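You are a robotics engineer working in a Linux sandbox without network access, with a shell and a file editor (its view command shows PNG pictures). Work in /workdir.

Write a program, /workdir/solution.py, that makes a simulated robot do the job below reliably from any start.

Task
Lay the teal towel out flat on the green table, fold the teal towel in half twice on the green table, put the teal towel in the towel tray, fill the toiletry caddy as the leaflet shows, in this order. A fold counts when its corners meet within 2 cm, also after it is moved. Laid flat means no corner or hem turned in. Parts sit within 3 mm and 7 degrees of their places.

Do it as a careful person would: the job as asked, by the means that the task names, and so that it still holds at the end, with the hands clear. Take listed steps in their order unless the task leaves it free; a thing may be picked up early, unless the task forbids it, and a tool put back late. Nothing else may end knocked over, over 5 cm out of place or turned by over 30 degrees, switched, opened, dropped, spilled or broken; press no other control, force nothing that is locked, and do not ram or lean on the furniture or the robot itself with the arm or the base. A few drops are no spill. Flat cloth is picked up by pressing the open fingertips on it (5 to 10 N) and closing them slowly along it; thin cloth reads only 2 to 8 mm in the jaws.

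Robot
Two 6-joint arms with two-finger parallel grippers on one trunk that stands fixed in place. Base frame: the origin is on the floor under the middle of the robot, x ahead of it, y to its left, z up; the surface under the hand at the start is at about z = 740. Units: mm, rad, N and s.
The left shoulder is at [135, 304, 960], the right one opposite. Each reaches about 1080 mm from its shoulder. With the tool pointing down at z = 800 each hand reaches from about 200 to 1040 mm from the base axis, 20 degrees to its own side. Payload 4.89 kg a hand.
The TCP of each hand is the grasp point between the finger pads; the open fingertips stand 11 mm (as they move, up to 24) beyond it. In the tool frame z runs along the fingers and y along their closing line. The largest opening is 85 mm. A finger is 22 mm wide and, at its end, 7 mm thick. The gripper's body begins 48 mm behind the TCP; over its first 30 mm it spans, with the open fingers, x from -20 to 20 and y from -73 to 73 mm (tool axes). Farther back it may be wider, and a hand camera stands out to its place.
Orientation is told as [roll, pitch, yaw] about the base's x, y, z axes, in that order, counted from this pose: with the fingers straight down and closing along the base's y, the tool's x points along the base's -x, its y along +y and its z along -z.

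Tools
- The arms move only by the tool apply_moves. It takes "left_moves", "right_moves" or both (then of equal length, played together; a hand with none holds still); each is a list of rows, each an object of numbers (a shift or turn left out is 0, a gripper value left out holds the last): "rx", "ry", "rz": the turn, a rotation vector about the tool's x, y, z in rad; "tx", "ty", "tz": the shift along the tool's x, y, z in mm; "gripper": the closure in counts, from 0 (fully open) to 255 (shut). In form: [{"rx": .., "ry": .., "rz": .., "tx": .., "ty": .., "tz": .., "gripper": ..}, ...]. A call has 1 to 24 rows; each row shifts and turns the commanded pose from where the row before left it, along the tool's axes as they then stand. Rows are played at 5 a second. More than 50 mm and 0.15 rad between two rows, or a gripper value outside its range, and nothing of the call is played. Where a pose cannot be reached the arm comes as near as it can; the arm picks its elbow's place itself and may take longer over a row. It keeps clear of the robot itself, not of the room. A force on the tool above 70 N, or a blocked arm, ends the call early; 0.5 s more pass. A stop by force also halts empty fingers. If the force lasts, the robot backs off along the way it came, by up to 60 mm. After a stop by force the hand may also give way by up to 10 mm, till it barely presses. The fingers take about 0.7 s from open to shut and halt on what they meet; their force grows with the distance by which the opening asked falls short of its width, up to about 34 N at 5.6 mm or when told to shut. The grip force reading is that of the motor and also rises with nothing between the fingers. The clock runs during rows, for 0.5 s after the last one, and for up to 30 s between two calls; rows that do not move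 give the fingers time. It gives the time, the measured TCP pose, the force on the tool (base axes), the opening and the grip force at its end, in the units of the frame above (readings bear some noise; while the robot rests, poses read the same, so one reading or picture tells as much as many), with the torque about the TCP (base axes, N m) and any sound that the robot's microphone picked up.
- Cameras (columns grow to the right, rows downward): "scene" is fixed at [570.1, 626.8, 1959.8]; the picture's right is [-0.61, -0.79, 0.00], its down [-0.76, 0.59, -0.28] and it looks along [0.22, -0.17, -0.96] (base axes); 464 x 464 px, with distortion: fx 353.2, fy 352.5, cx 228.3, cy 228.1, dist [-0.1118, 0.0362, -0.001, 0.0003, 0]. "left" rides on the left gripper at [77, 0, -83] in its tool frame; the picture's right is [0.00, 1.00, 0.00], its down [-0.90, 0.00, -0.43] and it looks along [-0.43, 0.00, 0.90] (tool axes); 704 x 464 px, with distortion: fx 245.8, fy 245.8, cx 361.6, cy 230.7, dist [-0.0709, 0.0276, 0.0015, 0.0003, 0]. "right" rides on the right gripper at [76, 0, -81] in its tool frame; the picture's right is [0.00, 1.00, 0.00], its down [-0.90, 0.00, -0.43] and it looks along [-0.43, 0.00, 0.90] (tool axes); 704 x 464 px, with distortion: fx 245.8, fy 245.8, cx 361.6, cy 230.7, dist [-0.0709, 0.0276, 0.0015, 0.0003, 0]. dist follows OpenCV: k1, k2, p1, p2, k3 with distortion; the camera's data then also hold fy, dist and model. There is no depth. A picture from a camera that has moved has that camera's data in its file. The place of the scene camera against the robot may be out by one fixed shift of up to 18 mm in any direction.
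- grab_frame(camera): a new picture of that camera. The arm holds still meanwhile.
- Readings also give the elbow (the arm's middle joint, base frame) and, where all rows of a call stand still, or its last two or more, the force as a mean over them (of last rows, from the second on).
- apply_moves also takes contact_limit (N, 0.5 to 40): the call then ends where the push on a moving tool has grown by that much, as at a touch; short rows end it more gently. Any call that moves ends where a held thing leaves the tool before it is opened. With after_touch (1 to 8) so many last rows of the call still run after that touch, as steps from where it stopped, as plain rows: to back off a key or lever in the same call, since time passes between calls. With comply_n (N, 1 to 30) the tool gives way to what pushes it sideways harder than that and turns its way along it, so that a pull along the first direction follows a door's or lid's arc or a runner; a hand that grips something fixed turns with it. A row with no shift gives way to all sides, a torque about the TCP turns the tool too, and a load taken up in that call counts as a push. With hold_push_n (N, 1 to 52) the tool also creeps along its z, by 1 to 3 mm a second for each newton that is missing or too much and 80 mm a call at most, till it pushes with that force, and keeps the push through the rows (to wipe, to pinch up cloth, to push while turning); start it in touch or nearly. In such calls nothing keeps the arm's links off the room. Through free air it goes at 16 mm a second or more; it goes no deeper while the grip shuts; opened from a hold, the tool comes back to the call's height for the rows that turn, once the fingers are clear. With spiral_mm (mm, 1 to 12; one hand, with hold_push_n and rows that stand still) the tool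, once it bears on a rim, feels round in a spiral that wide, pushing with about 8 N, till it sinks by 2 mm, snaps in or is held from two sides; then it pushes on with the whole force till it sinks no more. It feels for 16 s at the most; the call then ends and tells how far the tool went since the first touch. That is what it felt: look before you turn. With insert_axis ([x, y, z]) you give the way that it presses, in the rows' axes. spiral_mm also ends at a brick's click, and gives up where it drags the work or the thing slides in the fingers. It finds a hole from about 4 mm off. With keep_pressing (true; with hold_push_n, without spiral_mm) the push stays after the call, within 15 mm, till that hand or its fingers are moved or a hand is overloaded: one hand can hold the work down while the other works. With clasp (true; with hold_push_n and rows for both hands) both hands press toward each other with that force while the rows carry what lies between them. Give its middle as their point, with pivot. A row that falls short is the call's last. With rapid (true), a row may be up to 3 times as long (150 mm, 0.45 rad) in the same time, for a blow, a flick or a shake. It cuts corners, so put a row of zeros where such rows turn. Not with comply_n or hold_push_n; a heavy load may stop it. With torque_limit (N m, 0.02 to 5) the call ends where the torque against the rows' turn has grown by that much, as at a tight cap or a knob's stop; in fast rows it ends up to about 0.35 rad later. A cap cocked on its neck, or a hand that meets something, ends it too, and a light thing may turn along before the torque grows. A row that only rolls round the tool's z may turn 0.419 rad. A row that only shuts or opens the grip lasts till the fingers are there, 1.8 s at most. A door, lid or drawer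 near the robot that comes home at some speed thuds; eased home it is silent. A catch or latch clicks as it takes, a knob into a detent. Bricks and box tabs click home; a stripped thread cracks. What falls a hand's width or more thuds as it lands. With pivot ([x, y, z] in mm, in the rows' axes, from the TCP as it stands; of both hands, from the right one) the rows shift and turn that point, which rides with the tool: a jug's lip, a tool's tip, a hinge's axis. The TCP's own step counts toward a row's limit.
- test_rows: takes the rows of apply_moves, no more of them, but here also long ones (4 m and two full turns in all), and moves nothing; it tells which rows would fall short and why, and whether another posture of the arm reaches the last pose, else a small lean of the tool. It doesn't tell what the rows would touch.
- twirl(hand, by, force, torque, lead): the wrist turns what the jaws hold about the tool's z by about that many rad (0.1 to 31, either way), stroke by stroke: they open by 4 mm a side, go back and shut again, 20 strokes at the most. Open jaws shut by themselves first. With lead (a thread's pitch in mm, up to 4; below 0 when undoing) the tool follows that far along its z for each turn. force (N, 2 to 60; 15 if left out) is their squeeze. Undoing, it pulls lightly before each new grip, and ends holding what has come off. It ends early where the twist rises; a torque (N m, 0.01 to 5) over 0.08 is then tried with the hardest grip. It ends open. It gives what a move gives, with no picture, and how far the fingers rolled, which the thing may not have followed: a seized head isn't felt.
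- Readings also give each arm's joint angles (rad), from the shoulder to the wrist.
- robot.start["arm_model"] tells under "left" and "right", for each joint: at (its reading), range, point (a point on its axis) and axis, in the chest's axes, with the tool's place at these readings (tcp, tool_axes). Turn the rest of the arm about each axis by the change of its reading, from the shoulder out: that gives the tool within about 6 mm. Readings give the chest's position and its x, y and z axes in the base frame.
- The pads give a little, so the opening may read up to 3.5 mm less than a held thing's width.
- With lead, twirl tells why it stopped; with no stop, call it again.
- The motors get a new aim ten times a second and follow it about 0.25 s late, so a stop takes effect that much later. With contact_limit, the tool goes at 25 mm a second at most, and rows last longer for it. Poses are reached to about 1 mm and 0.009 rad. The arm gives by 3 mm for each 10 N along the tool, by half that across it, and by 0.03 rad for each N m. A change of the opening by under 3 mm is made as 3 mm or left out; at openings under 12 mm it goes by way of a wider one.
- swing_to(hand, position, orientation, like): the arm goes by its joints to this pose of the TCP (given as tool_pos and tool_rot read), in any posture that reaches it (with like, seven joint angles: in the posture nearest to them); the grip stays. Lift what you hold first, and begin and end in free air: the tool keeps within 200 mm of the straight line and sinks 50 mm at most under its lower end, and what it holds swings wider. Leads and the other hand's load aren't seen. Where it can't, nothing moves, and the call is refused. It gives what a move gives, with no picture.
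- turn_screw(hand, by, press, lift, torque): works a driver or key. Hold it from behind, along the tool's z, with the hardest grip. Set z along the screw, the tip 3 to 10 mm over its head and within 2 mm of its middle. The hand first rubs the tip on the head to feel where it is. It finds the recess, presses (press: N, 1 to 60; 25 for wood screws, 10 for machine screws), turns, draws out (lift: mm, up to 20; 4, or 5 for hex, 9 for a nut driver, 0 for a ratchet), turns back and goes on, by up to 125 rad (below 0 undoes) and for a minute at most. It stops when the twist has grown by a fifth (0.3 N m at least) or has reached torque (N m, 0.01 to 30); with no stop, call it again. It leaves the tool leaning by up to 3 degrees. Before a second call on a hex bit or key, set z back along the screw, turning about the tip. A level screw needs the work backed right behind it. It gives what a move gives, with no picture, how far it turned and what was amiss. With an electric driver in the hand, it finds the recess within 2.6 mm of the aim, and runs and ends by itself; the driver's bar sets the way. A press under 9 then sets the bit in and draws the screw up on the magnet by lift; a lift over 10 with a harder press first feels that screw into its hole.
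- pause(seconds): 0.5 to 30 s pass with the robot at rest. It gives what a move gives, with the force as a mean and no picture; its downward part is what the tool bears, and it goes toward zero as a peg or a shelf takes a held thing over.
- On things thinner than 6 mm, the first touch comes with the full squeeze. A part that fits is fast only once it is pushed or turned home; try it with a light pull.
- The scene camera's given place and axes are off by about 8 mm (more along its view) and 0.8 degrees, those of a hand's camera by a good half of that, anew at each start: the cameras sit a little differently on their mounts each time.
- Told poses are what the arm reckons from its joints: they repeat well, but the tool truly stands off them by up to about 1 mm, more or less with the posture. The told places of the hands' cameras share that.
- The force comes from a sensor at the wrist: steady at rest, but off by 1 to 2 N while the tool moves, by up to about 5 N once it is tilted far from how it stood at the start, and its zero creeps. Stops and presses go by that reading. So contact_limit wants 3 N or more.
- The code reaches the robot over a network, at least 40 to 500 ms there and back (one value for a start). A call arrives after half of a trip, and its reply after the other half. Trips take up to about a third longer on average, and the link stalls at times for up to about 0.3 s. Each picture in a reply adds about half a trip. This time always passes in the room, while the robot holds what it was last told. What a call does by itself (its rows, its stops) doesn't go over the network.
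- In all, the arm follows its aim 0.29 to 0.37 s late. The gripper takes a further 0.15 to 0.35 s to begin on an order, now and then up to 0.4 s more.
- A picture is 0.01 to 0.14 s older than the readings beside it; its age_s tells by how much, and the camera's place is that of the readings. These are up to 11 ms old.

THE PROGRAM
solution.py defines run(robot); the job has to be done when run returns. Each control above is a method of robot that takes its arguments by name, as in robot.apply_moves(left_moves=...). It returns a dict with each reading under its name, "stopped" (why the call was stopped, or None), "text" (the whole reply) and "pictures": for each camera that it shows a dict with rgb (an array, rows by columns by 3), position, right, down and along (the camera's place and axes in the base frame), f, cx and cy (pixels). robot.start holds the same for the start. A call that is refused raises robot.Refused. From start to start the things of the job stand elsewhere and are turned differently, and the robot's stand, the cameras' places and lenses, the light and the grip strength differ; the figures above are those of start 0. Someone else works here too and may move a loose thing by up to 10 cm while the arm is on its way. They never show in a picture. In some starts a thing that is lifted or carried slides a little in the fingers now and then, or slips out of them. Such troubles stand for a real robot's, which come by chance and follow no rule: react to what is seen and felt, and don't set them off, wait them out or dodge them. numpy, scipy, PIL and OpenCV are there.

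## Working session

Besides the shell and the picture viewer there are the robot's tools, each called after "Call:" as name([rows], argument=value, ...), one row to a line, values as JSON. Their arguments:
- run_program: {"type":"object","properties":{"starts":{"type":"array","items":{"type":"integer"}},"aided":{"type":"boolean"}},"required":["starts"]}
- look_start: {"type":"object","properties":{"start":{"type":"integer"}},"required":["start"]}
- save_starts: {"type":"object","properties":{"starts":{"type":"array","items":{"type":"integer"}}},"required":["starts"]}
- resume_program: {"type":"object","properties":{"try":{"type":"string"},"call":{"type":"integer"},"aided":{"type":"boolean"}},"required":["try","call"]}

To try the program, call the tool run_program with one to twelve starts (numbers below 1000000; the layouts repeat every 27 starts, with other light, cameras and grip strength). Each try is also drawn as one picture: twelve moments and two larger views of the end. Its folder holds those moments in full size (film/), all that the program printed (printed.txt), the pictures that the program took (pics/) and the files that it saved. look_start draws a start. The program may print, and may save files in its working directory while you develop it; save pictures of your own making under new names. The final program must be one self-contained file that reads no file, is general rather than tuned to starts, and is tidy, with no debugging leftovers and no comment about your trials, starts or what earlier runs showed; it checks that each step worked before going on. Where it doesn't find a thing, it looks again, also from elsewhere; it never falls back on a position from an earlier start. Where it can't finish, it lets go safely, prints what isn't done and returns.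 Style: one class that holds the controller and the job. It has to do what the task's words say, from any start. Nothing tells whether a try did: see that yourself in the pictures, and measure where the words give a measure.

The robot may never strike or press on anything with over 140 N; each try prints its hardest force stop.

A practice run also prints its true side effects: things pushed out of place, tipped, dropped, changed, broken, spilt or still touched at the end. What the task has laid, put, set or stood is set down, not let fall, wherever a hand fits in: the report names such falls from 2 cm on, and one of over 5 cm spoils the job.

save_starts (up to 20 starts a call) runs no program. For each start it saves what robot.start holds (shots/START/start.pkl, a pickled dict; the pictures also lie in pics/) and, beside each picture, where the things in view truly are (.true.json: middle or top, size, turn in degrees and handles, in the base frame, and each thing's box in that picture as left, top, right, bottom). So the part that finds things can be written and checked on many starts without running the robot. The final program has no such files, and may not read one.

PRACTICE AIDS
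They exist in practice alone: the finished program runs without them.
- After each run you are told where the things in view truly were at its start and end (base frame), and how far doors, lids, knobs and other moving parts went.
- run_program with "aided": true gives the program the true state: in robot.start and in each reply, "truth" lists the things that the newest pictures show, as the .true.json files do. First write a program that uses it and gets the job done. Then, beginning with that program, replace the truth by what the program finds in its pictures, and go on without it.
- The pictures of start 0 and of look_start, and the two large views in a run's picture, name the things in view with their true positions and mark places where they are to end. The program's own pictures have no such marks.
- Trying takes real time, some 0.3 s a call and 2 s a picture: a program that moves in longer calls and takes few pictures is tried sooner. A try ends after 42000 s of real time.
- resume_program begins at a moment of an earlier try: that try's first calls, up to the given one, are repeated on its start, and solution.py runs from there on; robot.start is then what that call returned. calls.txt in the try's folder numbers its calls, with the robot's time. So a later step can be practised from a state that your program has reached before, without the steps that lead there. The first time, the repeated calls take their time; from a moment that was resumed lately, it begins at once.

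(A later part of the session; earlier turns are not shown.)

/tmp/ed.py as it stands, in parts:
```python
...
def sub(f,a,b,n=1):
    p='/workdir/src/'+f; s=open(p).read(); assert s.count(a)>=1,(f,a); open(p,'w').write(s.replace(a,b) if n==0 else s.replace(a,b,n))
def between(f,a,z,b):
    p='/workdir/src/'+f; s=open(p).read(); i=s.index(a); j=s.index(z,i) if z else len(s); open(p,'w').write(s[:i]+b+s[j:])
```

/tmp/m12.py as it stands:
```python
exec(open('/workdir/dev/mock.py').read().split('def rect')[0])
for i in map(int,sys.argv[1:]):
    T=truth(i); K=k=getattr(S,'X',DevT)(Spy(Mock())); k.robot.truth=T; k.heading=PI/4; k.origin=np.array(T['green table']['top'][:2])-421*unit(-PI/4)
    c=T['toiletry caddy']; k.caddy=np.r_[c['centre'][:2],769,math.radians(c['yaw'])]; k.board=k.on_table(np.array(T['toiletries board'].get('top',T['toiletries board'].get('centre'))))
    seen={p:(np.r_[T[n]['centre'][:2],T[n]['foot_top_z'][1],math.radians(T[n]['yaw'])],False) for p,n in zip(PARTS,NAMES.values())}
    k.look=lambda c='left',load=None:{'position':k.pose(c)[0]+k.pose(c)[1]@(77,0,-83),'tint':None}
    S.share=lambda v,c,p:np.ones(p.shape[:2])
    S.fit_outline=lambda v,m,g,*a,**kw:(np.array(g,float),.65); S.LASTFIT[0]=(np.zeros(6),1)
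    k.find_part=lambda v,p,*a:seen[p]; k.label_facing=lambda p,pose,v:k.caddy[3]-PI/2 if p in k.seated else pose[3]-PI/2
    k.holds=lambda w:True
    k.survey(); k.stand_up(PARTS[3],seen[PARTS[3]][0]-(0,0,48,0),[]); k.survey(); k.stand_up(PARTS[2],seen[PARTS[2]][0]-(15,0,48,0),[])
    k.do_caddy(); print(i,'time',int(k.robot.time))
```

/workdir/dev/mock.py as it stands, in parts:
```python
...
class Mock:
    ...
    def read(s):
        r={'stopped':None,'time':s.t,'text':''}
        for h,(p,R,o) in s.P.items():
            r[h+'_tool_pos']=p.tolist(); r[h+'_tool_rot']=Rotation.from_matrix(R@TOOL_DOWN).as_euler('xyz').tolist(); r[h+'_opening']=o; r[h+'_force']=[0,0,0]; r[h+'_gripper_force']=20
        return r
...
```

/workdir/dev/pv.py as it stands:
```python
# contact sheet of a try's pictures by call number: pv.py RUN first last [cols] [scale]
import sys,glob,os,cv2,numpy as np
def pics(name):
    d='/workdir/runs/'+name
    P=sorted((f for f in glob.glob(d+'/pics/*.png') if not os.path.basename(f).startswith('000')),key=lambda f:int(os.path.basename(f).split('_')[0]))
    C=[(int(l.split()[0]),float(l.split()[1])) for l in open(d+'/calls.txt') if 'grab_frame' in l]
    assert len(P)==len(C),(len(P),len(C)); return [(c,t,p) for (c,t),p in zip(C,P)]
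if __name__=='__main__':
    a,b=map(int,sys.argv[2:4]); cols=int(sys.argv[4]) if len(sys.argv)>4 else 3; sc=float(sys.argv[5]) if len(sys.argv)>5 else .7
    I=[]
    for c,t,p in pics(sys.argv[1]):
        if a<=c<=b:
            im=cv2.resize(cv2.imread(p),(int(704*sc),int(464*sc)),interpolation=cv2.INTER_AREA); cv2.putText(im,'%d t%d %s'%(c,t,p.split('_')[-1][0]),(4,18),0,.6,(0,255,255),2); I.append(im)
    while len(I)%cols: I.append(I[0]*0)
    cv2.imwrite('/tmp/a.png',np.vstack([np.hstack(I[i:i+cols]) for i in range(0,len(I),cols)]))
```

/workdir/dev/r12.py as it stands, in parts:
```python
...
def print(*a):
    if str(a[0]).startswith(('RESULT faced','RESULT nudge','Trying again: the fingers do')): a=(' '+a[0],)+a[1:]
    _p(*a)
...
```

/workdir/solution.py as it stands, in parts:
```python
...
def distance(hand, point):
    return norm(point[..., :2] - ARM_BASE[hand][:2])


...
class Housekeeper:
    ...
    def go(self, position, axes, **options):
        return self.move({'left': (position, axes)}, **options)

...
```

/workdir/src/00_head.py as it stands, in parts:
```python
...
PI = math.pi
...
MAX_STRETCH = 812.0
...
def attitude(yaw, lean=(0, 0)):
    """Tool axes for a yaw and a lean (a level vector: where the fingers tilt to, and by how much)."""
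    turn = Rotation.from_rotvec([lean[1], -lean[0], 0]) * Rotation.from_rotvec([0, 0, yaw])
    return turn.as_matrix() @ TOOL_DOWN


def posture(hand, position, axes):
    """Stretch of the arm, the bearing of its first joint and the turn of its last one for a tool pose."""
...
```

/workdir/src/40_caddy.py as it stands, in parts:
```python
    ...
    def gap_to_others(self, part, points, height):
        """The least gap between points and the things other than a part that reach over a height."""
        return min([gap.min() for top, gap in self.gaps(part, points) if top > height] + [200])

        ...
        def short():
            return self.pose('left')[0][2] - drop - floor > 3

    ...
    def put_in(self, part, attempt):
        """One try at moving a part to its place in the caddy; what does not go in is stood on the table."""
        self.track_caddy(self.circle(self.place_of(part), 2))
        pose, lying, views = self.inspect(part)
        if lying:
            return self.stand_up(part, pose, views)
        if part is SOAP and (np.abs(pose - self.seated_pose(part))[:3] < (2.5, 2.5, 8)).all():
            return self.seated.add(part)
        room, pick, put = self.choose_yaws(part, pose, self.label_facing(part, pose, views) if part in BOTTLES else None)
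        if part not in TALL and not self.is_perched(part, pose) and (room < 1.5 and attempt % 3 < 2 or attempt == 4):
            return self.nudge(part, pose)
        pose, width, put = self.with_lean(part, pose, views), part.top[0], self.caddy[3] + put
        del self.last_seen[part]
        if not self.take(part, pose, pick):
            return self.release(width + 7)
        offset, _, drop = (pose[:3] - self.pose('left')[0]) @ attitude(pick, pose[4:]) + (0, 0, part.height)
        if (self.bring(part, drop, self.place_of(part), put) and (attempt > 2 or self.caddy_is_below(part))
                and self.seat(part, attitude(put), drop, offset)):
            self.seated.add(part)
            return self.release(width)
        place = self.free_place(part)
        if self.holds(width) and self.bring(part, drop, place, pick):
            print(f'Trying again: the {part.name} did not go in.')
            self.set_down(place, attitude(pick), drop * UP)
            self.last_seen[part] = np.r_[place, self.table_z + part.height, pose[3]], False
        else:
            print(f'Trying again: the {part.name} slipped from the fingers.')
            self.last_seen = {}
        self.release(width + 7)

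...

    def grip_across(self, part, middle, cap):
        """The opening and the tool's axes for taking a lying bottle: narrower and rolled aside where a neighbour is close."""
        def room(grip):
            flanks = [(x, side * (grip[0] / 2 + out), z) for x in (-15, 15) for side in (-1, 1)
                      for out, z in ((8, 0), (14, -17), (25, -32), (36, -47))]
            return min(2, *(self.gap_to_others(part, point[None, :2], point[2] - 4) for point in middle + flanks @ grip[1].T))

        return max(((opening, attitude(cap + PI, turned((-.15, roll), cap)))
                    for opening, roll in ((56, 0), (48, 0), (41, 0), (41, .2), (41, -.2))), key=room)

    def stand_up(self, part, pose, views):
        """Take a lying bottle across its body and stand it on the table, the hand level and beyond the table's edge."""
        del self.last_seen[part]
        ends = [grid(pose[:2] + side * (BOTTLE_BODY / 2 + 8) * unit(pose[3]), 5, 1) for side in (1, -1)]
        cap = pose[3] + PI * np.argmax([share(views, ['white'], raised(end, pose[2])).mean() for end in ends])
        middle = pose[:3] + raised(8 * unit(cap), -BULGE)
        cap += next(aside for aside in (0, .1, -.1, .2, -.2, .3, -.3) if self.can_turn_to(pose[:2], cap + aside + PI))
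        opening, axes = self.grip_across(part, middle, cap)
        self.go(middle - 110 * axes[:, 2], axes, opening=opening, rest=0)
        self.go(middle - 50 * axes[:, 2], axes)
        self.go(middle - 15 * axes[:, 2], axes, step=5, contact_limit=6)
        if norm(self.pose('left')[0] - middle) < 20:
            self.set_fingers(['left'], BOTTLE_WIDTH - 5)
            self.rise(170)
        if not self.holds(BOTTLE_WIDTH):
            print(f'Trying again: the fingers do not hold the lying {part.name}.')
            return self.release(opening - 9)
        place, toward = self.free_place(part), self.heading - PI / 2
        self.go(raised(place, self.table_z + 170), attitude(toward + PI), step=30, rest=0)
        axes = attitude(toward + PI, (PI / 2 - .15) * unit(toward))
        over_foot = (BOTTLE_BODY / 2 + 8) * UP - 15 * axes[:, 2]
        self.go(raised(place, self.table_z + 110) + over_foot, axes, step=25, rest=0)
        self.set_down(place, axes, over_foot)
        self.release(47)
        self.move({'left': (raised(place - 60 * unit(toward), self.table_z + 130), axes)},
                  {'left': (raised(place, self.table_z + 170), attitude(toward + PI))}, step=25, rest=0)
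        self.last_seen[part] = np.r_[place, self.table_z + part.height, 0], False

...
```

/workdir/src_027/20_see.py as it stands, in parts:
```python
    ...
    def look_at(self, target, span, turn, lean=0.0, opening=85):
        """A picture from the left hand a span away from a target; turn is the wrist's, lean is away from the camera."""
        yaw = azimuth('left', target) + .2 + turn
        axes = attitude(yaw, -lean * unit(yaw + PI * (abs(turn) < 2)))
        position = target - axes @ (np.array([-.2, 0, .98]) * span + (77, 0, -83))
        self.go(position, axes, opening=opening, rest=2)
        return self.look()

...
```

Call:
run_program(starts=[329,337,344,350,339,326,340,331], aided=true)

```text
start 329: the program ran to its end; ended at 916 s after 405 calls; force stops 0; side effects: none; picture: runs/060_start329/film.png
truly, at the start (base frame, mm): teal towel middle [887.0, 243.0, 764.0], its own corners [[1000.0, 244.0, 743.0], [863.0, 190.0, 742.0], [845.0, 120.0, 749.0], [907.0, 394.0, 746.0]], 26% lying open; green table top [1029.0, 103.0, 740.0], turned -135.0 degrees; towel tray inside top [1095.0, 444.0, 746.0], turned -165.0 degrees; toiletry caddy middle [727.0, -62.0, 759.0], turned -135.0 degrees; shampoo bottle middle [658.0, 7.0, 787.0], turned -121.0 degrees; conditioner bottle middle [612.0, -31.0, 787.0], turned -45.0 degrees; shower gel bottle middle [531.0, -77.0, 755.0], turned 135.0 degrees; body lotion bottle middle [544.0, 9.0, 787.0], turned -135.0 degrees; soap dish middle [655.0, 121.0, 759.0], turned -135.0 degrees; lavender soap middle [591.0, 157.0, 758.0], turned -45.0 degrees; cotton bud pot middle [594.0, 41.0, 774.0], turned -23.0 degrees; pot lid middle [533.0, 129.0, 757.0], turned -48.0 degrees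; lip balm tin middle [484.0, 61.0, 760.0], turned -81.0 degrees; toiletries board middle [651.0, 14.0, 744.0], turned -135.0 degrees
truly, at the end (base frame, mm): teal towel middle [887.0, 243.0, 764.0], its own corners [[1000.0, 244.0, 743.0], [863.0, 190.0, 742.0], [845.0, 120.0, 749.0], [907.0, 394.0, 746.0]], 26% lying open; green table top [1029.0, 103.0, 740.0], turned -135.0 degrees; towel tray inside top [1095.0, 444.0, 746.0], turned -165.0 degrees; toiletry caddy middle [727.0, -62.0, 759.0], turned -135.0 degrees; shampoo bottle middle [802.0, -37.0, 797.0], turned -136.0 degrees; conditioner bottle middle [769.0, -70.0, 797.0], turned -135.0 degrees; shower gel bottle middle [735.0, -105.0, 797.0], turned -134.0 degrees; body lotion bottle middle [701.0, -138.0, 797.0], turned -135.0 degrees; soap dish middle [655.0, 121.0, 759.0], turned -135.0 degrees; lavender soap middle [591.0, 157.0, 758.0], turned -45.0 degrees; cotton bud pot middle [594.0, 41.0, 774.0], turned -23.0 degrees; pot lid middle [533.0, 129.0, 757.0], turned -48.0 degrees; lip balm tin middle [484.0, 61.0, 760.0], turned -81.0 degrees
RESULT up #74 shamp o56 roll 0.0 z23/24 at (-323,204) True
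RESULT up #162 condi o41 roll -0.2 z23/24 at (-376,215) True
RESULT up #215 showe o56 roll 0.0 z14/15 at (-516,196) True
RESULT up #273 showe o56 roll 0.0 z14/15 at (-177,107) True
RESULT up #360 body  o56 roll 0.0 z23/24 at (-437,193) True

start 337: the program ran to its end; ended at 829 s after 401 calls; force stops 0; side effects: none; picture: runs/060_start337/film.png
truly, at the start (base frame, mm): teal towel middle [816.0, 455.0, 764.0], its own corners [[929.0, 456.0, 743.0], [792.0, 402.0, 742.0], [774.0, 332.0, 749.0], [836.0, 606.0, 746.0]], 26% lying open; green table top [958.0, 315.0, 740.0], turned -135.0 degrees; towel tray inside top [1056.0, 699.0, 746.0], turned -130.0 degrees; toiletry caddy middle [656.0, 150.0, 759.0], turned -135.0 degrees; shampoo bottle middle [634.0, 284.0, 787.0], turned -135.0 degrees; conditioner bottle middle [426.0, 168.0, 755.0], turned -54.0 degrees; shower gel bottle middle [578.0, 228.0, 787.0], turned -135.0 degrees; body lotion bottle middle [543.0, 182.0, 787.0], turned 100.0 degrees; soap dish middle [585.0, 333.0, 759.0], turned -135.0 degrees; lavender soap middle [535.0, 383.0, 758.0], turned -135.0 degrees; cotton bud pot middle [529.0, 277.0, 774.0], turned -135.0 degrees; pot lid middle [474.0, 338.0, 757.0], turned -75.0 degrees; lip balm tin middle [431.0, 257.0, 760.0], turned 171.0 degrees; toiletries board middle [580.0, 226.0, 744.0], turned -135.0 degrees
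truly, at the end (base frame, mm): teal towel middle [816.0, 455.0, 764.0], its own corners [[929.0, 456.0, 743.0], [792.0, 402.0, 742.0], [774.0, 332.0, 749.0], [836.0, 606.0, 746.0]], 26% lying open; green table top [958.0, 315.0, 740.0], turned -135.0 degrees; towel tray inside top [1056.0, 699.0, 746.0], turned -130.0 degrees; toiletry caddy middle [657.0, 151.0, 759.0], turned -135.0 degrees; shampoo bottle middle [733.0, 178.0, 797.0], turned -133.0 degrees; conditioner bottle middle [699.0, 144.0, 797.0], turned -134.0 degrees; shower gel bottle middle [665.0, 109.0, 797.0], turned -134.0 degrees; body lotion bottle middle [632.0, 75.0, 797.0], turned -134.0 degrees; soap dish middle [585.0, 333.0, 759.0], turned -135.0 degrees; lavender soap middle [535.0, 383.0, 758.0], turned -135.0 degrees; cotton bud pot middle [529.0, 277.0, 774.0], turned -135.0 degrees; pot lid middle [474.0, 338.0, 757.0], turned -75.0 degrees; lip balm tin middle [431.0, 257.0, 760.0], turned 171.0 degrees
RESULT up #72 shamp o56 roll 0.0 z15/19 at (-268,213) True
RESULT up #129 condi o56 roll 0.0 z15/15 at (-555,152) True
RESULT up #185 condi o56 roll 0.0 z15/15 at (-176,102) True
RESULT up #271 showe o41 roll 0.0 z24/24 at (-356,205) True
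RESULT up #358 body  o41 roll 0.2 z24/24 at (-412,236) True

start 344: the program ran to its end; ended at 977 s after 443 calls; force stops 1, the hardest at 76 N; side effects: none; picture: runs/060_start344/film.png
truly, at the start (base frame, mm): teal towel middle [887.0, 243.0, 764.0], its own corners [[1000.0, 244.0, 743.0], [863.0, 190.0, 742.0], [845.0, 120.0, 750.0], [903.0, 384.0, 761.0]], 26% lying open; green table top [1029.0, 103.0, 740.0], turned -135.0 degrees; towel tray inside top [1095.0, 436.0, 746.0], turned -113.0 degrees; toiletry caddy middle [721.0, -70.0, 759.0], turned -137.0 degrees; shampoo bottle middle [703.0, 64.0, 787.0], turned -137.0 degrees; conditioner bottle middle [588.0, -44.0, 787.0], turned -137.0 degrees; shower gel bottle middle [416.0, 26.0, 755.0], turned 132.0 degrees; body lotion bottle middle [523.0, -12.0, 787.0], turned -132.0 degrees; soap dish middle [655.0, 115.0, 759.0], turned -137.0 degrees; lavender soap middle [669.0, 18.0, 758.0], turned -62.0 degrees; cotton bud pot middle [598.0, 61.0, 774.0], turned -137.0 degrees; pot lid middle [550.0, 112.0, 757.0], turned -137.0 degrees; lip balm tin middle [518.0, 63.0, 760.0], turned -165.0 degrees; toiletries board middle [647.0, 9.0, 744.0], turned -137.0 degrees
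truly, at the end (base frame, mm): teal towel middle [887.0, 243.0, 764.0], its own corners [[1000.0, 244.0, 743.0], [863.0, 190.0, 742.0], [845.0, 120.0, 750.0], [903.0, 384.0, 761.0]], 26% lying open; green table top [1029.0, 103.0, 740.0], turned -135.0 degrees; towel tray inside top [1095.0, 436.0, 746.0], turned -113.0 degrees; toiletry caddy middle [721.0, -70.0, 759.0], turned -137.0 degrees; shampoo bottle middle [798.0, -46.0, 797.0], turned -137.0 degrees; conditioner bottle middle [763.0, -78.0, 797.0], turned -136.0 degrees; shower gel bottle middle [728.0, -112.0, 797.0], turned -136.0 degrees; body lotion bottle middle [692.0, -144.0, 797.0], turned -137.0 degrees; soap dish middle [655.0, 115.0, 759.0], turned -136.0 degrees; lavender soap middle [669.0, 18.0, 758.0], turned -62.0 degrees; cotton bud pot middle [598.0, 61.0, 774.0], turned -137.0 degrees; pot lid middle [550.0, 112.0, 757.0], turned -137.0 degrees; lip balm tin middle [518.0, 63.0, 760.0], turned -165.0 degrees
RESULT up #72 shamp o56 roll -0.0 z14/18 at (-197,247) True
RESULT up #156 condi o41 roll 0.0 z23/24 at (-408,164) False
RESULT up #181 condi o41 roll 0.0 z23/24 at (-408,164) True
RESULT up #231 showe o56 roll 0.0 z14/15 at (-492,44) True
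RESULT up #288 showe o56 roll 0.0 z14/15 at (-151,117) True
RESULT up #343 body  o56 roll 0.0 z14/15 at (-490,147) True
RESULT up #400 body  o56 roll 0.0 z14/15 at (-154,109) True

start 350: the program ran to its end; ended at 999 s after 464 calls; force stops 0; side effects: none; picture: runs/060_start350/film.png
truly, at the start (base frame, mm): teal towel middle [816.0, 455.0, 764.0], its own corners [[929.0, 456.0, 743.0], [792.0, 402.0, 742.0], [774.0, 332.0, 749.0], [836.0, 606.0, 746.0]], 26% lying open; green table top [958.0, 315.0, 740.0], turned -135.0 degrees; towel tray inside top [1081.0, 692.0, 746.0], turned -143.0 degrees; toiletry caddy middle [656.0, 150.0, 759.0], turned -135.0 degrees; shampoo bottle middle [634.0, 284.0, 787.0], turned -135.0 degrees; conditioner bottle middle [495.0, 97.0, 755.0], turned -37.0 degrees; shower gel bottle middle [578.0, 228.0, 787.0], turned -135.0 degrees; body lotion bottle middle [462.0, 205.0, 787.0], turned 77.0 degrees; soap dish middle [585.0, 333.0, 759.0], turned -135.0 degrees; lavender soap middle [535.0, 383.0, 758.0], turned -135.0 degrees; cotton bud pot middle [486.0, 341.0, 774.0], turned 41.0 degrees; pot lid middle [443.0, 298.0, 757.0], turned 148.0 degrees; lip balm tin middle [414.0, 238.0, 760.0], turned 131.0 degrees; toiletries board middle [580.0, 226.0, 744.0], turned -135.0 degrees
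truly, at the end (base frame, mm): teal towel middle [816.0, 455.0, 764.0], its own corners [[929.0, 456.0, 743.0], [792.0, 402.0, 742.0], [774.0, 333.0, 747.0], [836.0, 606.0, 746.0]], 27% lying open; green table top [958.0, 315.0, 740.0], turned -135.0 degrees; towel tray inside top [1081.0, 692.0, 746.0], turned -143.0 degrees; toiletry caddy middle [656.0, 150.0, 759.0], turned -135.0 degrees; shampoo bottle middle [731.0, 175.0, 797.0], turned -131.0 degrees; conditioner bottle middle [697.0, 141.0, 797.0], turned -133.0 degrees; shower gel bottle middle [663.0, 108.0, 797.0], turned -135.0 degrees; body lotion bottle middle [629.0, 73.0, 797.0], turned -137.0 degrees; soap dish middle [585.0, 333.0, 759.0], turned -135.0 degrees; lavender soap middle [535.0, 383.0, 758.0], turned -135.0 degrees; cotton bud pot middle [486.0, 341.0, 774.0], turned 41.0 degrees; pot lid middle [443.0, 298.0, 757.0], turned 148.0 degrees; lip balm tin middle [414.0, 238.0, 760.0], turned 131.0 degrees
RESULT up #74 shamp o56 roll -0.0 z13/15 at (-132,190) True
RESULT up #127 condi o56 roll 0.0 z13/15 at (-467,249) True
RESULT up #185 condi o56 roll 0.0 z13/15 at (-139,110) True
Trying again: the conditioner slipped from the fingers.
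RESULT up #246 condi o56 roll 0.0 z13/15 at (-50,66) True
RESULT up #332 showe o56 roll 0.0 z22/24 at (-366,203) True
RESULT up #421 body  o56 roll 0.0 z22/24 at (-398,196) True

start 339: the program ran to its end; ended at 952 s after 460 calls; force stops 0; side effects: none; picture: runs/060_start339/film.png
truly, at the start (base frame, mm): teal towel middle [887.0, 242.0, 764.0], its own corners [[1000.0, 244.0, 743.0], [863.0, 189.0, 742.0], [845.0, 120.0, 749.0], [907.0, 394.0, 746.0]], 26% lying open; green table top [1029.0, 103.0, 740.0], turned -135.0 degrees; towel tray inside top [1115.0, 445.0, 746.0], turned -162.0 degrees; toiletry caddy middle [763.0, -48.0, 759.0], turned -145.0 degrees; shampoo bottle middle [685.0, 39.0, 787.0], turned 114.0 degrees; conditioner bottle middle [578.0, -52.0, 787.0], turned -107.0 degrees; shower gel bottle middle [625.0, -13.0, 787.0], turned 1.0 degrees; body lotion bottle middle [549.0, 31.0, 787.0], turned -157.0 degrees; soap dish middle [649.0, 116.0, 759.0], turned -137.0 degrees; lavender soap middle [582.0, 155.0, 758.0], turned 118.0 degrees; cotton bud pot middle [591.0, 62.0, 774.0], turned -137.0 degrees; pot lid middle [543.0, 113.0, 757.0], turned -137.0 degrees; lip balm tin middle [485.0, 59.0, 760.0], turned -137.0 degrees; toiletries board middle [640.0, 9.0, 744.0], turned -137.0 degrees
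truly, at the end (base frame, mm): teal towel middle [887.0, 242.0, 764.0], its own corners [[1000.0, 244.0, 743.0], [863.0, 189.0, 742.0], [847.0, 119.0, 749.0], [907.0, 394.0, 746.0]], 27% lying open; green table top [1029.0, 103.0, 740.0], turned -135.0 degrees; towel tray inside top [1115.0, 445.0, 746.0], turned -162.0 degrees; toiletry caddy middle [765.0, -47.0, 759.0], turned -146.0 degrees; shampoo bottle middle [844.0, -35.0, 797.0], turned -146.0 degrees; conditioner bottle middle [805.0, -61.0, 797.0], turned -142.0 degrees; shower gel bottle middle [765.0, -89.0, 797.0], turned -148.0 degrees; body lotion bottle middle [725.0, -115.0, 797.0], turned -145.0 degrees; soap dish middle [649.0, 116.0, 759.0], turned -137.0 degrees; lavender soap middle [582.0, 155.0, 758.0], turned 118.0 degrees; cotton bud pot middle [595.0, 68.0, 774.0], turned -133.0 degrees; pot lid middle [543.0, 113.0, 757.0], turned -137.0 degrees; lip balm tin middle [485.0, 59.0, 760.0], turned -137.0 degrees
RESULT up #76 shamp o56 roll 0.0 z23/24 at (-243,213) True
Trying again: the shampoo slipped from the fingers.
RESULT up #161 shamp o56 roll 0.0 z14/15 at (34,22) True
RESULT up #248 condi o41 roll -0.2 z23/24 at (-416,259) True
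RESULT up #334 showe o56 roll -0.0 z23/24 at (-321,212) True
RESULT up #418 body  o41 roll -0.2 z23/24 at (-372,177) True

start 326: the program ran to its end; ended at 834 s after 376 calls; force stops 0; side effects: none; picture: runs/060_start326/film.png
truly, at the start (base frame, mm): teal towel middle [887.0, 243.0, 764.0], its own corners [[1000.0, 244.0, 743.0], [863.0, 190.0, 742.0], [845.0, 120.0, 749.0], [907.0, 394.0, 746.0]], 26% lying open; green table top [1029.0, 103.0, 740.0], turned -135.0 degrees; towel tray inside top [1074.0, 487.0, 746.0], turned -141.0 degrees; toiletry caddy middle [668.0, -135.0, 759.0], turned 63.0 degrees; shampoo bottle middle [705.0, 72.0, 787.0], turned -135.0 degrees; conditioner bottle middle [749.0, 25.0, 787.0], turned -22.0 degrees; shower gel bottle middle [649.0, 16.0, 787.0], turned -135.0 degrees; body lotion bottle middle [561.0, 10.0, 787.0], turned 180.0 degrees; soap dish middle [655.0, 121.0, 759.0], turned -135.0 degrees; lavender soap middle [606.0, 171.0, 758.0], turned -135.0 degrees; cotton bud pot middle [600.0, 65.0, 774.0], turned -135.0 degrees; pot lid middle [537.0, 123.0, 757.0], turned -161.0 degrees; lip balm tin middle [470.0, 59.0, 760.0], turned 90.0 degrees; toiletries board middle [651.0, 14.0, 744.0], turned -135.0 degrees
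truly, at the end (base frame, mm): teal towel middle [887.0, 242.0, 764.0], its own corners [[1000.0, 244.0, 743.0], [863.0, 190.0, 742.0], [842.0, 119.0, 743.0], [907.0, 394.0, 746.0]], 27% lying open; green table top [1029.0, 103.0, 740.0], turned -135.0 degrees; towel tray inside top [1074.0, 487.0, 746.0], turned -141.0 degrees; toiletry caddy middle [668.0, -136.0, 759.0], turned 63.0 degrees; shampoo bottle middle [605.0, -184.0, 797.0], turned 62.0 degrees; conditioner bottle middle [627.0, -141.0, 797.0], turned 63.0 degrees; shower gel bottle middle [647.0, -98.0, 797.0], turned 63.0 degrees; body lotion bottle middle [668.0, -55.0, 797.0], turned 63.0 degrees; soap dish middle [655.0, 121.0, 759.0], turned -135.0 degrees; lavender soap middle [606.0, 170.0, 758.0], turned -135.0 degrees; cotton bud pot middle [600.0, 65.0, 774.0], turned -135.0 degrees; pot lid middle [537.0, 123.0, 757.0], turned -161.0 degrees; lip balm tin middle [470.0, 59.0, 760.0], turned 90.0 degrees
RESULT up #74 shamp o56 roll 0.0 z14/15 at (-126,258) True
RESULT up #163 condi o56 roll -0.0 z23/24 at (-271,236) True
RESULT up #247 showe o41 roll 0.2 z23/24 at (-306,260) True
RESULT up #334 body  o56 roll 0.0 z23/24 at (-376,112) True

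start 340: the program ran to its end; ended at 1918 s after 780 calls; force stops 0; side effects: none; picture: runs/060_start340/film.png
truly, at the start (base frame, mm): teal towel middle [887.0, 243.0, 764.0], its own corners [[1000.0, 244.0, 743.0], [863.0, 190.0, 742.0], [845.0, 120.0, 749.0], [907.0, 394.0, 746.0]], 26% lying open; green table top [1029.0, 103.0, 740.0], turned -135.0 degrees; towel tray inside top [1111.0, 481.0, 746.0], turned -115.0 degrees; toiletry caddy middle [679.0, -137.0, 759.0], turned -140.0 degrees; shampoo bottle middle [655.0, 110.0, 787.0], turned 79.0 degrees; conditioner bottle middle [623.0, -23.0, 787.0], turned -148.0 degrees; shower gel bottle middle [789.0, -22.0, 787.0], turned -44.0 degrees; body lotion bottle middle [518.0, -4.0, 787.0], turned -161.0 degrees; soap dish middle [600.0, 60.0, 759.0], turned 53.0 degrees; lavender soap middle [606.0, 171.0, 758.0], turned -135.0 degrees; cotton bud pot middle [729.0, 11.0, 774.0], turned 41.0 degrees; pot lid middle [535.0, 110.0, 757.0], turned -161.0 degrees; lip balm tin middle [494.0, 59.0, 760.0], turned -135.0 degrees; toiletries board middle [651.0, 14.0, 744.0], turned -135.0 degrees
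truly, at the end (base frame, mm): teal towel middle [879.0, 240.0, 761.0], its own corners [[1000.0, 244.0, 743.0], [863.0, 188.0, 742.0], [813.0, 121.0, 743.0], [907.0, 394.0, 746.0]], 30% lying open; green table top [1029.0, 103.0, 740.0], turned -135.0 degrees; towel tray inside top [1111.0, 481.0, 746.0], turned -115.0 degrees; toiletry caddy middle [679.0, -137.0, 759.0], turned -140.0 degrees; shampoo bottle middle [756.0, -118.0, 797.0], turned -141.0 degrees; conditioner bottle middle [720.0, -149.0, 797.0], turned -140.0 degrees; shower gel bottle middle [1075.0, 138.0, 755.0], turned 22.0 degrees; body lotion bottle middle [646.0, -210.0, 797.0], turned -138.0 degrees; soap dish middle [600.0, 60.0, 759.0], turned 53.0 degrees; lavender soap middle [606.0, 171.0, 758.0], turned -135.0 degrees; cotton bud pot middle [729.0, 11.0, 774.0], turned 41.0 degrees; pot lid middle [535.0, 110.0, 757.0], turned -161.0 degrees; lip balm tin middle [494.0, 59.0, 760.0], turned -135.0 degrees
RESULT up #74 shamp o56 roll 0.0 z14/15 at (-110,255) True
RESULT up #162 condi o56 roll 0.0 z23/24 at (-308,230) True
RESULT up #291 showe o56 roll 0.0 z14/15 at (75,428) False
RESULT up #356 showe o56 roll 0.0 z14/15 at (75,428) False
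RESULT up #421 showe o56 roll 0.0 z14/15 at (75,427) False
RESULT up #487 showe o56 roll 0.0 z14/15 at (75,428) False
RESULT up #553 showe o56 roll 0.0 z14/15 at (75,428) False
RESULT up #619 showe o56 roll 0.0 z14/15 at (75,428) False
RESULT up #684 showe o56 roll 0.0 z14/15 at (75,428) False
FAILED shower gel attempts #689 [ 75. 428.] [735.0, 775.0] 90
RESULT up #735 body  o56 roll 0.0 z23/24 at (-401,184) True

start 331: the program ran to its end; ended at 837 s after 418 calls; force stops 0; side effects: none; picture: runs/060_start331/film.png
truly, at the start (base frame, mm): teal towel middle [816.0, 455.0, 764.0], its own corners [[929.0, 456.0, 743.0], [792.0, 402.0, 742.0], [774.0, 332.0, 749.0], [836.0, 606.0, 746.0]], 26% lying open; green table top [958.0, 315.0, 740.0], turned -135.0 degrees; towel tray inside top [1061.0, 731.0, 746.0], turned -135.0 degrees; toiletry caddy middle [651.0, 149.0, 759.0], turned -133.0 degrees; shampoo bottle middle [625.0, 282.0, 787.0], turned -133.0 degrees; conditioner bottle middle [494.0, 172.0, 787.0], turned -76.0 degrees; shower gel bottle middle [563.0, 243.0, 787.0], turned -153.0 degrees; body lotion bottle middle [466.0, 215.0, 787.0], turned -133.0 degrees; soap dish middle [574.0, 330.0, 759.0], turned -133.0 degrees; lavender soap middle [523.0, 378.0, 758.0], turned -133.0 degrees; cotton bud pot middle [520.0, 272.0, 774.0], turned -133.0 degrees; pot lid middle [455.0, 313.0, 757.0], turned -53.0 degrees; lip balm tin middle [415.0, 263.0, 760.0], turned -133.0 degrees; toiletries board middle [572.0, 223.0, 744.0], turned -133.0 degrees
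truly, at the end (base frame, mm): teal towel middle [816.0, 455.0, 764.0], its own corners [[929.0, 456.0, 743.0], [792.0, 402.0, 742.0], [774.0, 332.0, 749.0], [836.0, 606.0, 746.0]], 26% lying open; green table top [958.0, 315.0, 740.0], turned -135.0 degrees; towel tray inside top [1061.0, 731.0, 746.0], turned -135.0 degrees; toiletry caddy middle [651.0, 149.0, 759.0], turned -133.0 degrees; shampoo bottle middle [726.0, 178.0, 797.0], turned -133.0 degrees; conditioner bottle middle [693.0, 142.0, 797.0], turned -135.0 degrees; shower gel bottle middle [661.0, 108.0, 797.0], turned -131.0 degrees; body lotion bottle middle [628.0, 73.0, 797.0], turned -131.0 degrees; soap dish middle [574.0, 330.0, 759.0], turned -133.0 degrees; lavender soap middle [523.0, 378.0, 758.0], turned -133.0 degrees; cotton bud pot middle [521.0, 287.0, 774.0], turned -146.0 degrees; pot lid middle [455.0, 313.0, 757.0], turned -53.0 degrees; lip balm tin middle [415.0, 263.0, 760.0], turned -133.0 degrees
RESULT up #73 shamp o56 roll 0.0 z14/15 at (-166,160) True
RESULT up #159 condi o41 roll -0.2 z23/24 at (-413,184) True
RESULT up #243 showe o56 roll 0.0 z23/24 at (-384,176) False
RESULT up #267 showe o56 roll -0.0 z23/24 at (-379,191) True
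RESULT up #375 body  o56 roll 0.0 z23/24 at (-441,197) True
```

```bash
cd /workdir; grep -n "passed\|hardest\|blocked" runs/060_start*/log.txt | cut -c1-330; grep -A12 "^#156" runs/060_start344/log.txt | cut -c1-200; sed -n '155,166p' runs/060_start344/calls.txt | tr '\n' ';'; echo; grep -A6 "^#243" runs/060_start331/log.txt | cut -c1-200; python3 dev/pv.py 060_start344 148 168 3 .8
```

```text
runs/060_start344/log.txt:29:    #159 stopped in row 3 (left hand): the force on the tool passed its limit a | stopped in row 3 (left hand): the force on the tool passed its limit at 76 N (the readings are from after the stop); the commanded pose is now the measured one
#156 t335 inspect conditioner [564.5  -5.9 768.1   2.1] lying (array([  3.5,  -5.9, -11.9]), -153.0, 90)
    #159 stopped in row 3 (left hand): the force on the tool passed its limit a | stopped in row 3 (left hand): the force on the tool passed its limit at 76 N (the readings are from after the stop); t
 Trying again: the fingers do not hold the lying conditioner.
RESULT up #156 condi o41 roll 0.0 z23/24 at (-408,164) False
#167 t358   caddy True 0.97 [ 0.1 -0.5  0.6  0. ]
#173 t372   caddy True 0.99 [-0.2  0.4 -0.   0. ]
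#181 t390 inspect conditioner [564.7  -6.3 768.1   2.1] lying (array([  3.7,  -5.3, -11.9]), -153.0, 90)
RESULT up #181 condi o41 roll 0.0 z23/24 at (-408,164) True
#198 t433   caddy True 0.99 [ 0.2 -0.4  0.  -0. ]
#206 t449 inspect conditioner [719.  251.  816.1  -0.2]  (array([-0. ,  1. , -0.9]), 51.0, 0)
#206 t449   label err 0
#208 t454   settle 1 [-0.1 -0.2  0.6]
#211 t458  take True check [ 0.3 -0.7] 0.79 at [ 0.   0.5 11.8] open 22.1 26.4
155 335.5 s apply_moves;156 335.8 s grab_frame;157 340.1 s apply_moves;158 341.6 s apply_moves;159 342.9 s apply_moves;160 344.3 s apply_moves;161 346.0 s apply_moves;162 347.6 s apply_moves;163 348.8 s apply_moves;164 351.7 s apply_moves;165 352.0 s grab_frame;166 358.0 s apply_moves;
#243 t483 inspect shower gel [524.3 237.9 768.4   0. ] lying (array([  7.3,  -0.1, -13.6]), -87.0, 90)
 Trying again: the fingers do not hold the lying shower gel.
RESULT up #243 showe o56 roll 0.0 z23/24 at (-384,176) False
#253 t501   caddy True 0.89 [ 0.2  0.5  0.  -0. ]
#259 t513   caddy True 0.91 [-0.2 -0.5  0.  -0. ]
#267 t530 inspect shower gel [554.4 230.9 768.4  -0. ] lying (array([  7.4,  -0.1, -12.6]), -92.0, 90)
RESULT up #267 showe o56 roll -0.0 z23/24 at (-379,191) True
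```

View /tmp/a.png

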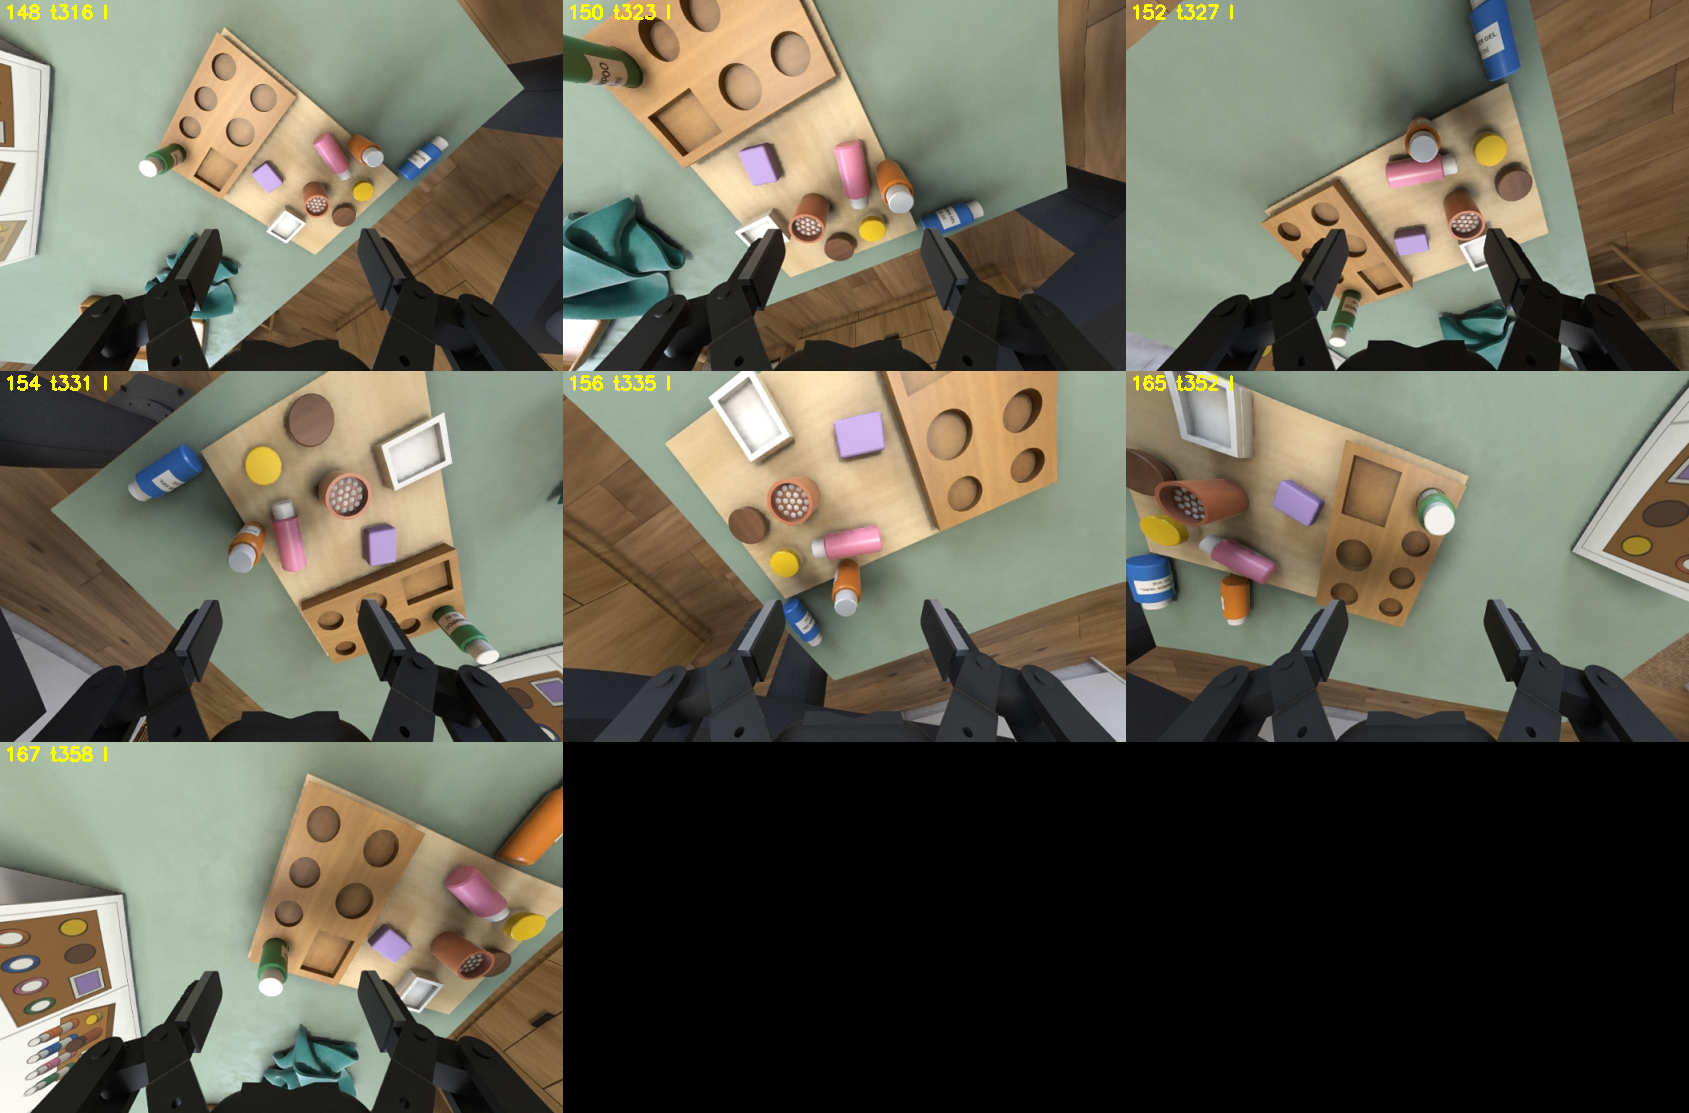

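```bash
cd /workdir; grep "inspect.*lying" runs/054_start185/log.txt | cut -c1-100 | sed -n '1p;$p'; grep -h FAILED runs/054*/log.txt; cat > /tmp/s3.py <<'E'
exec(open('/workdir/dev/off.py').read())
for roll in (0,.2,.3,.4,.5,.6):
    A=attitude(PI/2,(roll,.15))
    print(roll,max(d for d in range(800,1200) if posture('left',np.array([60+d,420,755])-17*A[:,2],A)[0]<MAX_STRETCH+2))
E
python3 /tmp/s3.py
```

```text
#132 t301 inspect shampoo [1108.2  359.3  763.7    1.5] lying (array([ -7.8,  -8.7, -12.3]), 8.0, 90
#833 t1957 inspect body lotion [529.6 179.1 763.7   2.4] lying (array([  4.6,  -4.9, -17.3]), -135.0
FAILED shampoo attempts #696 [137. 495.] [734.0, 776.0] 90
FAILED lip balm tin the lip balm tin was not found #440 [-403.  187.] [749.0, 772.0] 180
FAILED soap attempts #626 [-238.  291.] [772.0, 791.0] 0
FAILED cotton bud pot attempts #850 [-297.  351.] [755.0, 820.0] 61
FAILED pot lid attempts #1478 [-395.  341.] [751.0, 809.0] 90
FAILED soap attempts #1753 [-140.  100.] [740.0, 759.0] 0
FAILED shower gel the shower gel was not found #274 [-595.  575.] [738.0, 772.0] 90
FAILED soap attempts #694 [-251.  323.] [772.0, 791.0] 0
FAILED pot lid attempts #578 [-141.  159.] [740.0, 757.0] 180
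0 921
0.2 971
0.3 994
0.4 1015
0.5 1033
0.6 1049
```

```bash
cd /workdir; python3 - <<'E'
exec(open('/tmp/ed.py').read())
between('40_caddy.py',"    def grip_across(self","        return max(((opening",'''    def grip_across(self, part, middle, cap):
        """The opening and the tool's axes for taking a lying bottle: narrower and rolled aside where room or reach is short."""
        def room(grip):
            opening, axes = grip
            flanks = [(x, side * (opening / 2 + out), z) for x in (-15, 15) for side in (-1, 1)
                      for out, z in ((8, 0), (14, -17), (25, -32), (36, -47))]
            gaps = [self.gap_to_others(part, point[None, :2], point[2] - 4) for point in middle + flanks @ axes.T]
            return min(*gaps, MAX_STRETCH - posture('left', middle, axes)[0], 2)

''')
sub('40_caddy.py',"        self.go(middle - 50 * axes[:, 2], axes)\n","")
sub('40_caddy.py',"axes, opening=opening, rest=0)\n        self.go(middle - 15","axes, opening=opening, rest=2)\n        self.go(middle - 15")
sub('40_caddy.py',"""        if lying:
            return self.stand_up""","""        if distance('left', pose) > 980:
            raise RuntimeError(f'the {part.name} is out of reach')
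        if lying:
            return self.stand_up""")
E
bash dev/build.sh r12; python3 /tmp/m12.py 2 26 2>&1 | tail -8; cat src/*.py > solution.py; python3 -m py_compile solution.py; rm -rf src_061; cp -r src src_061; diff solution_056.py solution.py; tail -5 solution.py
```

```text
RESULT up #3 body  o56 roll 0.0 z33/47 at (-402,150) True
RESULT up #18 showe o41 roll 0.0 z33/47 at (-349,203) True
RESULT misplaced [] t774
2 time 774
RESULT up #3 body  o48 roll 0.0 z33/47 at (-422,144) True
RESULT up #20 showe o56 roll 0.0 z33/47 at (-349,203) True
RESULT misplaced [] t546
26 time 546
61a62
> BULGE = 5.0  # seen aslant, the outline of a lying bottle is so far above its axis
1284c1285
<         shapes = [(part.height, part.top, False)] + [(BOTTLE_WIDTH / 2, (BOTTLE_BODY, BOTTLE_WIDTH), True)] * (part in BOTTLES)
---
>         shapes = [(part.height, part.top, False)] + [(BOTTLE_WIDTH / 2 + BULGE, (BOTTLE_BODY, BOTTLE_WIDTH), True)] * (part in BOTTLES)
1407c1408
<         things += [(at + (0, 0, 15, 0), (90, 30)) if lying else (at, other.foot or other.top)
---
>         things += [(at + (0, 0, BOTTLE_WIDTH / 2 - BULGE, 0), (90, BOTTLE_WIDTH)) if lying else (at, other.foot or other.top)
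1524a1526,1527
>         if distance('left', pose) > 980:
>             raise RuntimeError(f'the {part.name} is out of reach')
1542a1546
>             print(f'Trying again: the {part.name} did not go in.')
1545a1550
>             print(f'Trying again: the {part.name} slipped from the fingers.')
1556a1562,1573
>     def grip_across(self, part, middle, cap):
>         """The opening and the tool's axes for taking a lying bottle: narrower and rolled aside where room or reach is short."""
>         def room(grip):
>             opening, axes = grip
>             flanks = [(x, side * (opening / 2 + out), z) for x in (-15, 15) for side in (-1, 1)
>                       for out, z in ((8, 0), (14, -17), (25, -32), (36, -47))]
>             gaps = [self.gap_to_others(part, point[None, :2], point[2] - 4) for point in middle + flanks @ axes.T]
>             return min(*gaps, MAX_STRETCH - posture('left', middle, axes)[0], 2)
> 
>         return max(((opening, attitude(cap + PI, turned((-.15, roll), cap)))
>                     for opening, roll in ((56, 0), (48, 0), (41, 0), (41, .2), (41, -.2))), key=room)
> 
1561c1578,1579
<         cap = pose[3] + PI * np.argmax([share(views, ['white'], raised(end, pose[2] + 5)).mean() for end in ends])
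---
>         cap = pose[3] + PI * np.argmax([share(views, ['white'], raised(end, pose[2])).mean() for end in ends])
>         middle = pose[:3] + raised(8 * unit(cap), -BULGE)
1563,1567c1581,1584
<         axes = attitude(cap + PI, -.15 * unit(cap))
<         middle = pose[:3] + raised(8 * unit(cap), 0)
<         self.go(middle - 110 * axes[:, 2], axes, opening=56, rest=0)
<         self.go(middle - 50 * axes[:, 2], axes)
<         if self.go(middle - 14 * axes[:, 2], axes, step=5, contact_limit=6):
---
>         opening, axes = self.grip_across(part, middle, cap)
>         self.go(middle - 110 * axes[:, 2], axes, opening=opening, rest=2)
>         self.go(middle - 15 * axes[:, 2], axes, step=5, contact_limit=6)
>         if norm(self.pose('left')[0] - middle) < 20:
1571c1588,1589
<             return self.release(47)
---
>             print(f'Trying again: the fingers do not hold the lying {part.name}.')
>             return self.release(opening - 9)
1575c1593
<         over_foot = (BOTTLE_BODY / 2 + 8) * UP - 14 * axes[:, 2]
---
>         over_foot = (BOTTLE_BODY / 2 + 8) * UP - 15 * axes[:, 2]
        self.clear_away()


def run(robot):
    Housekeeper(robot).work()
```

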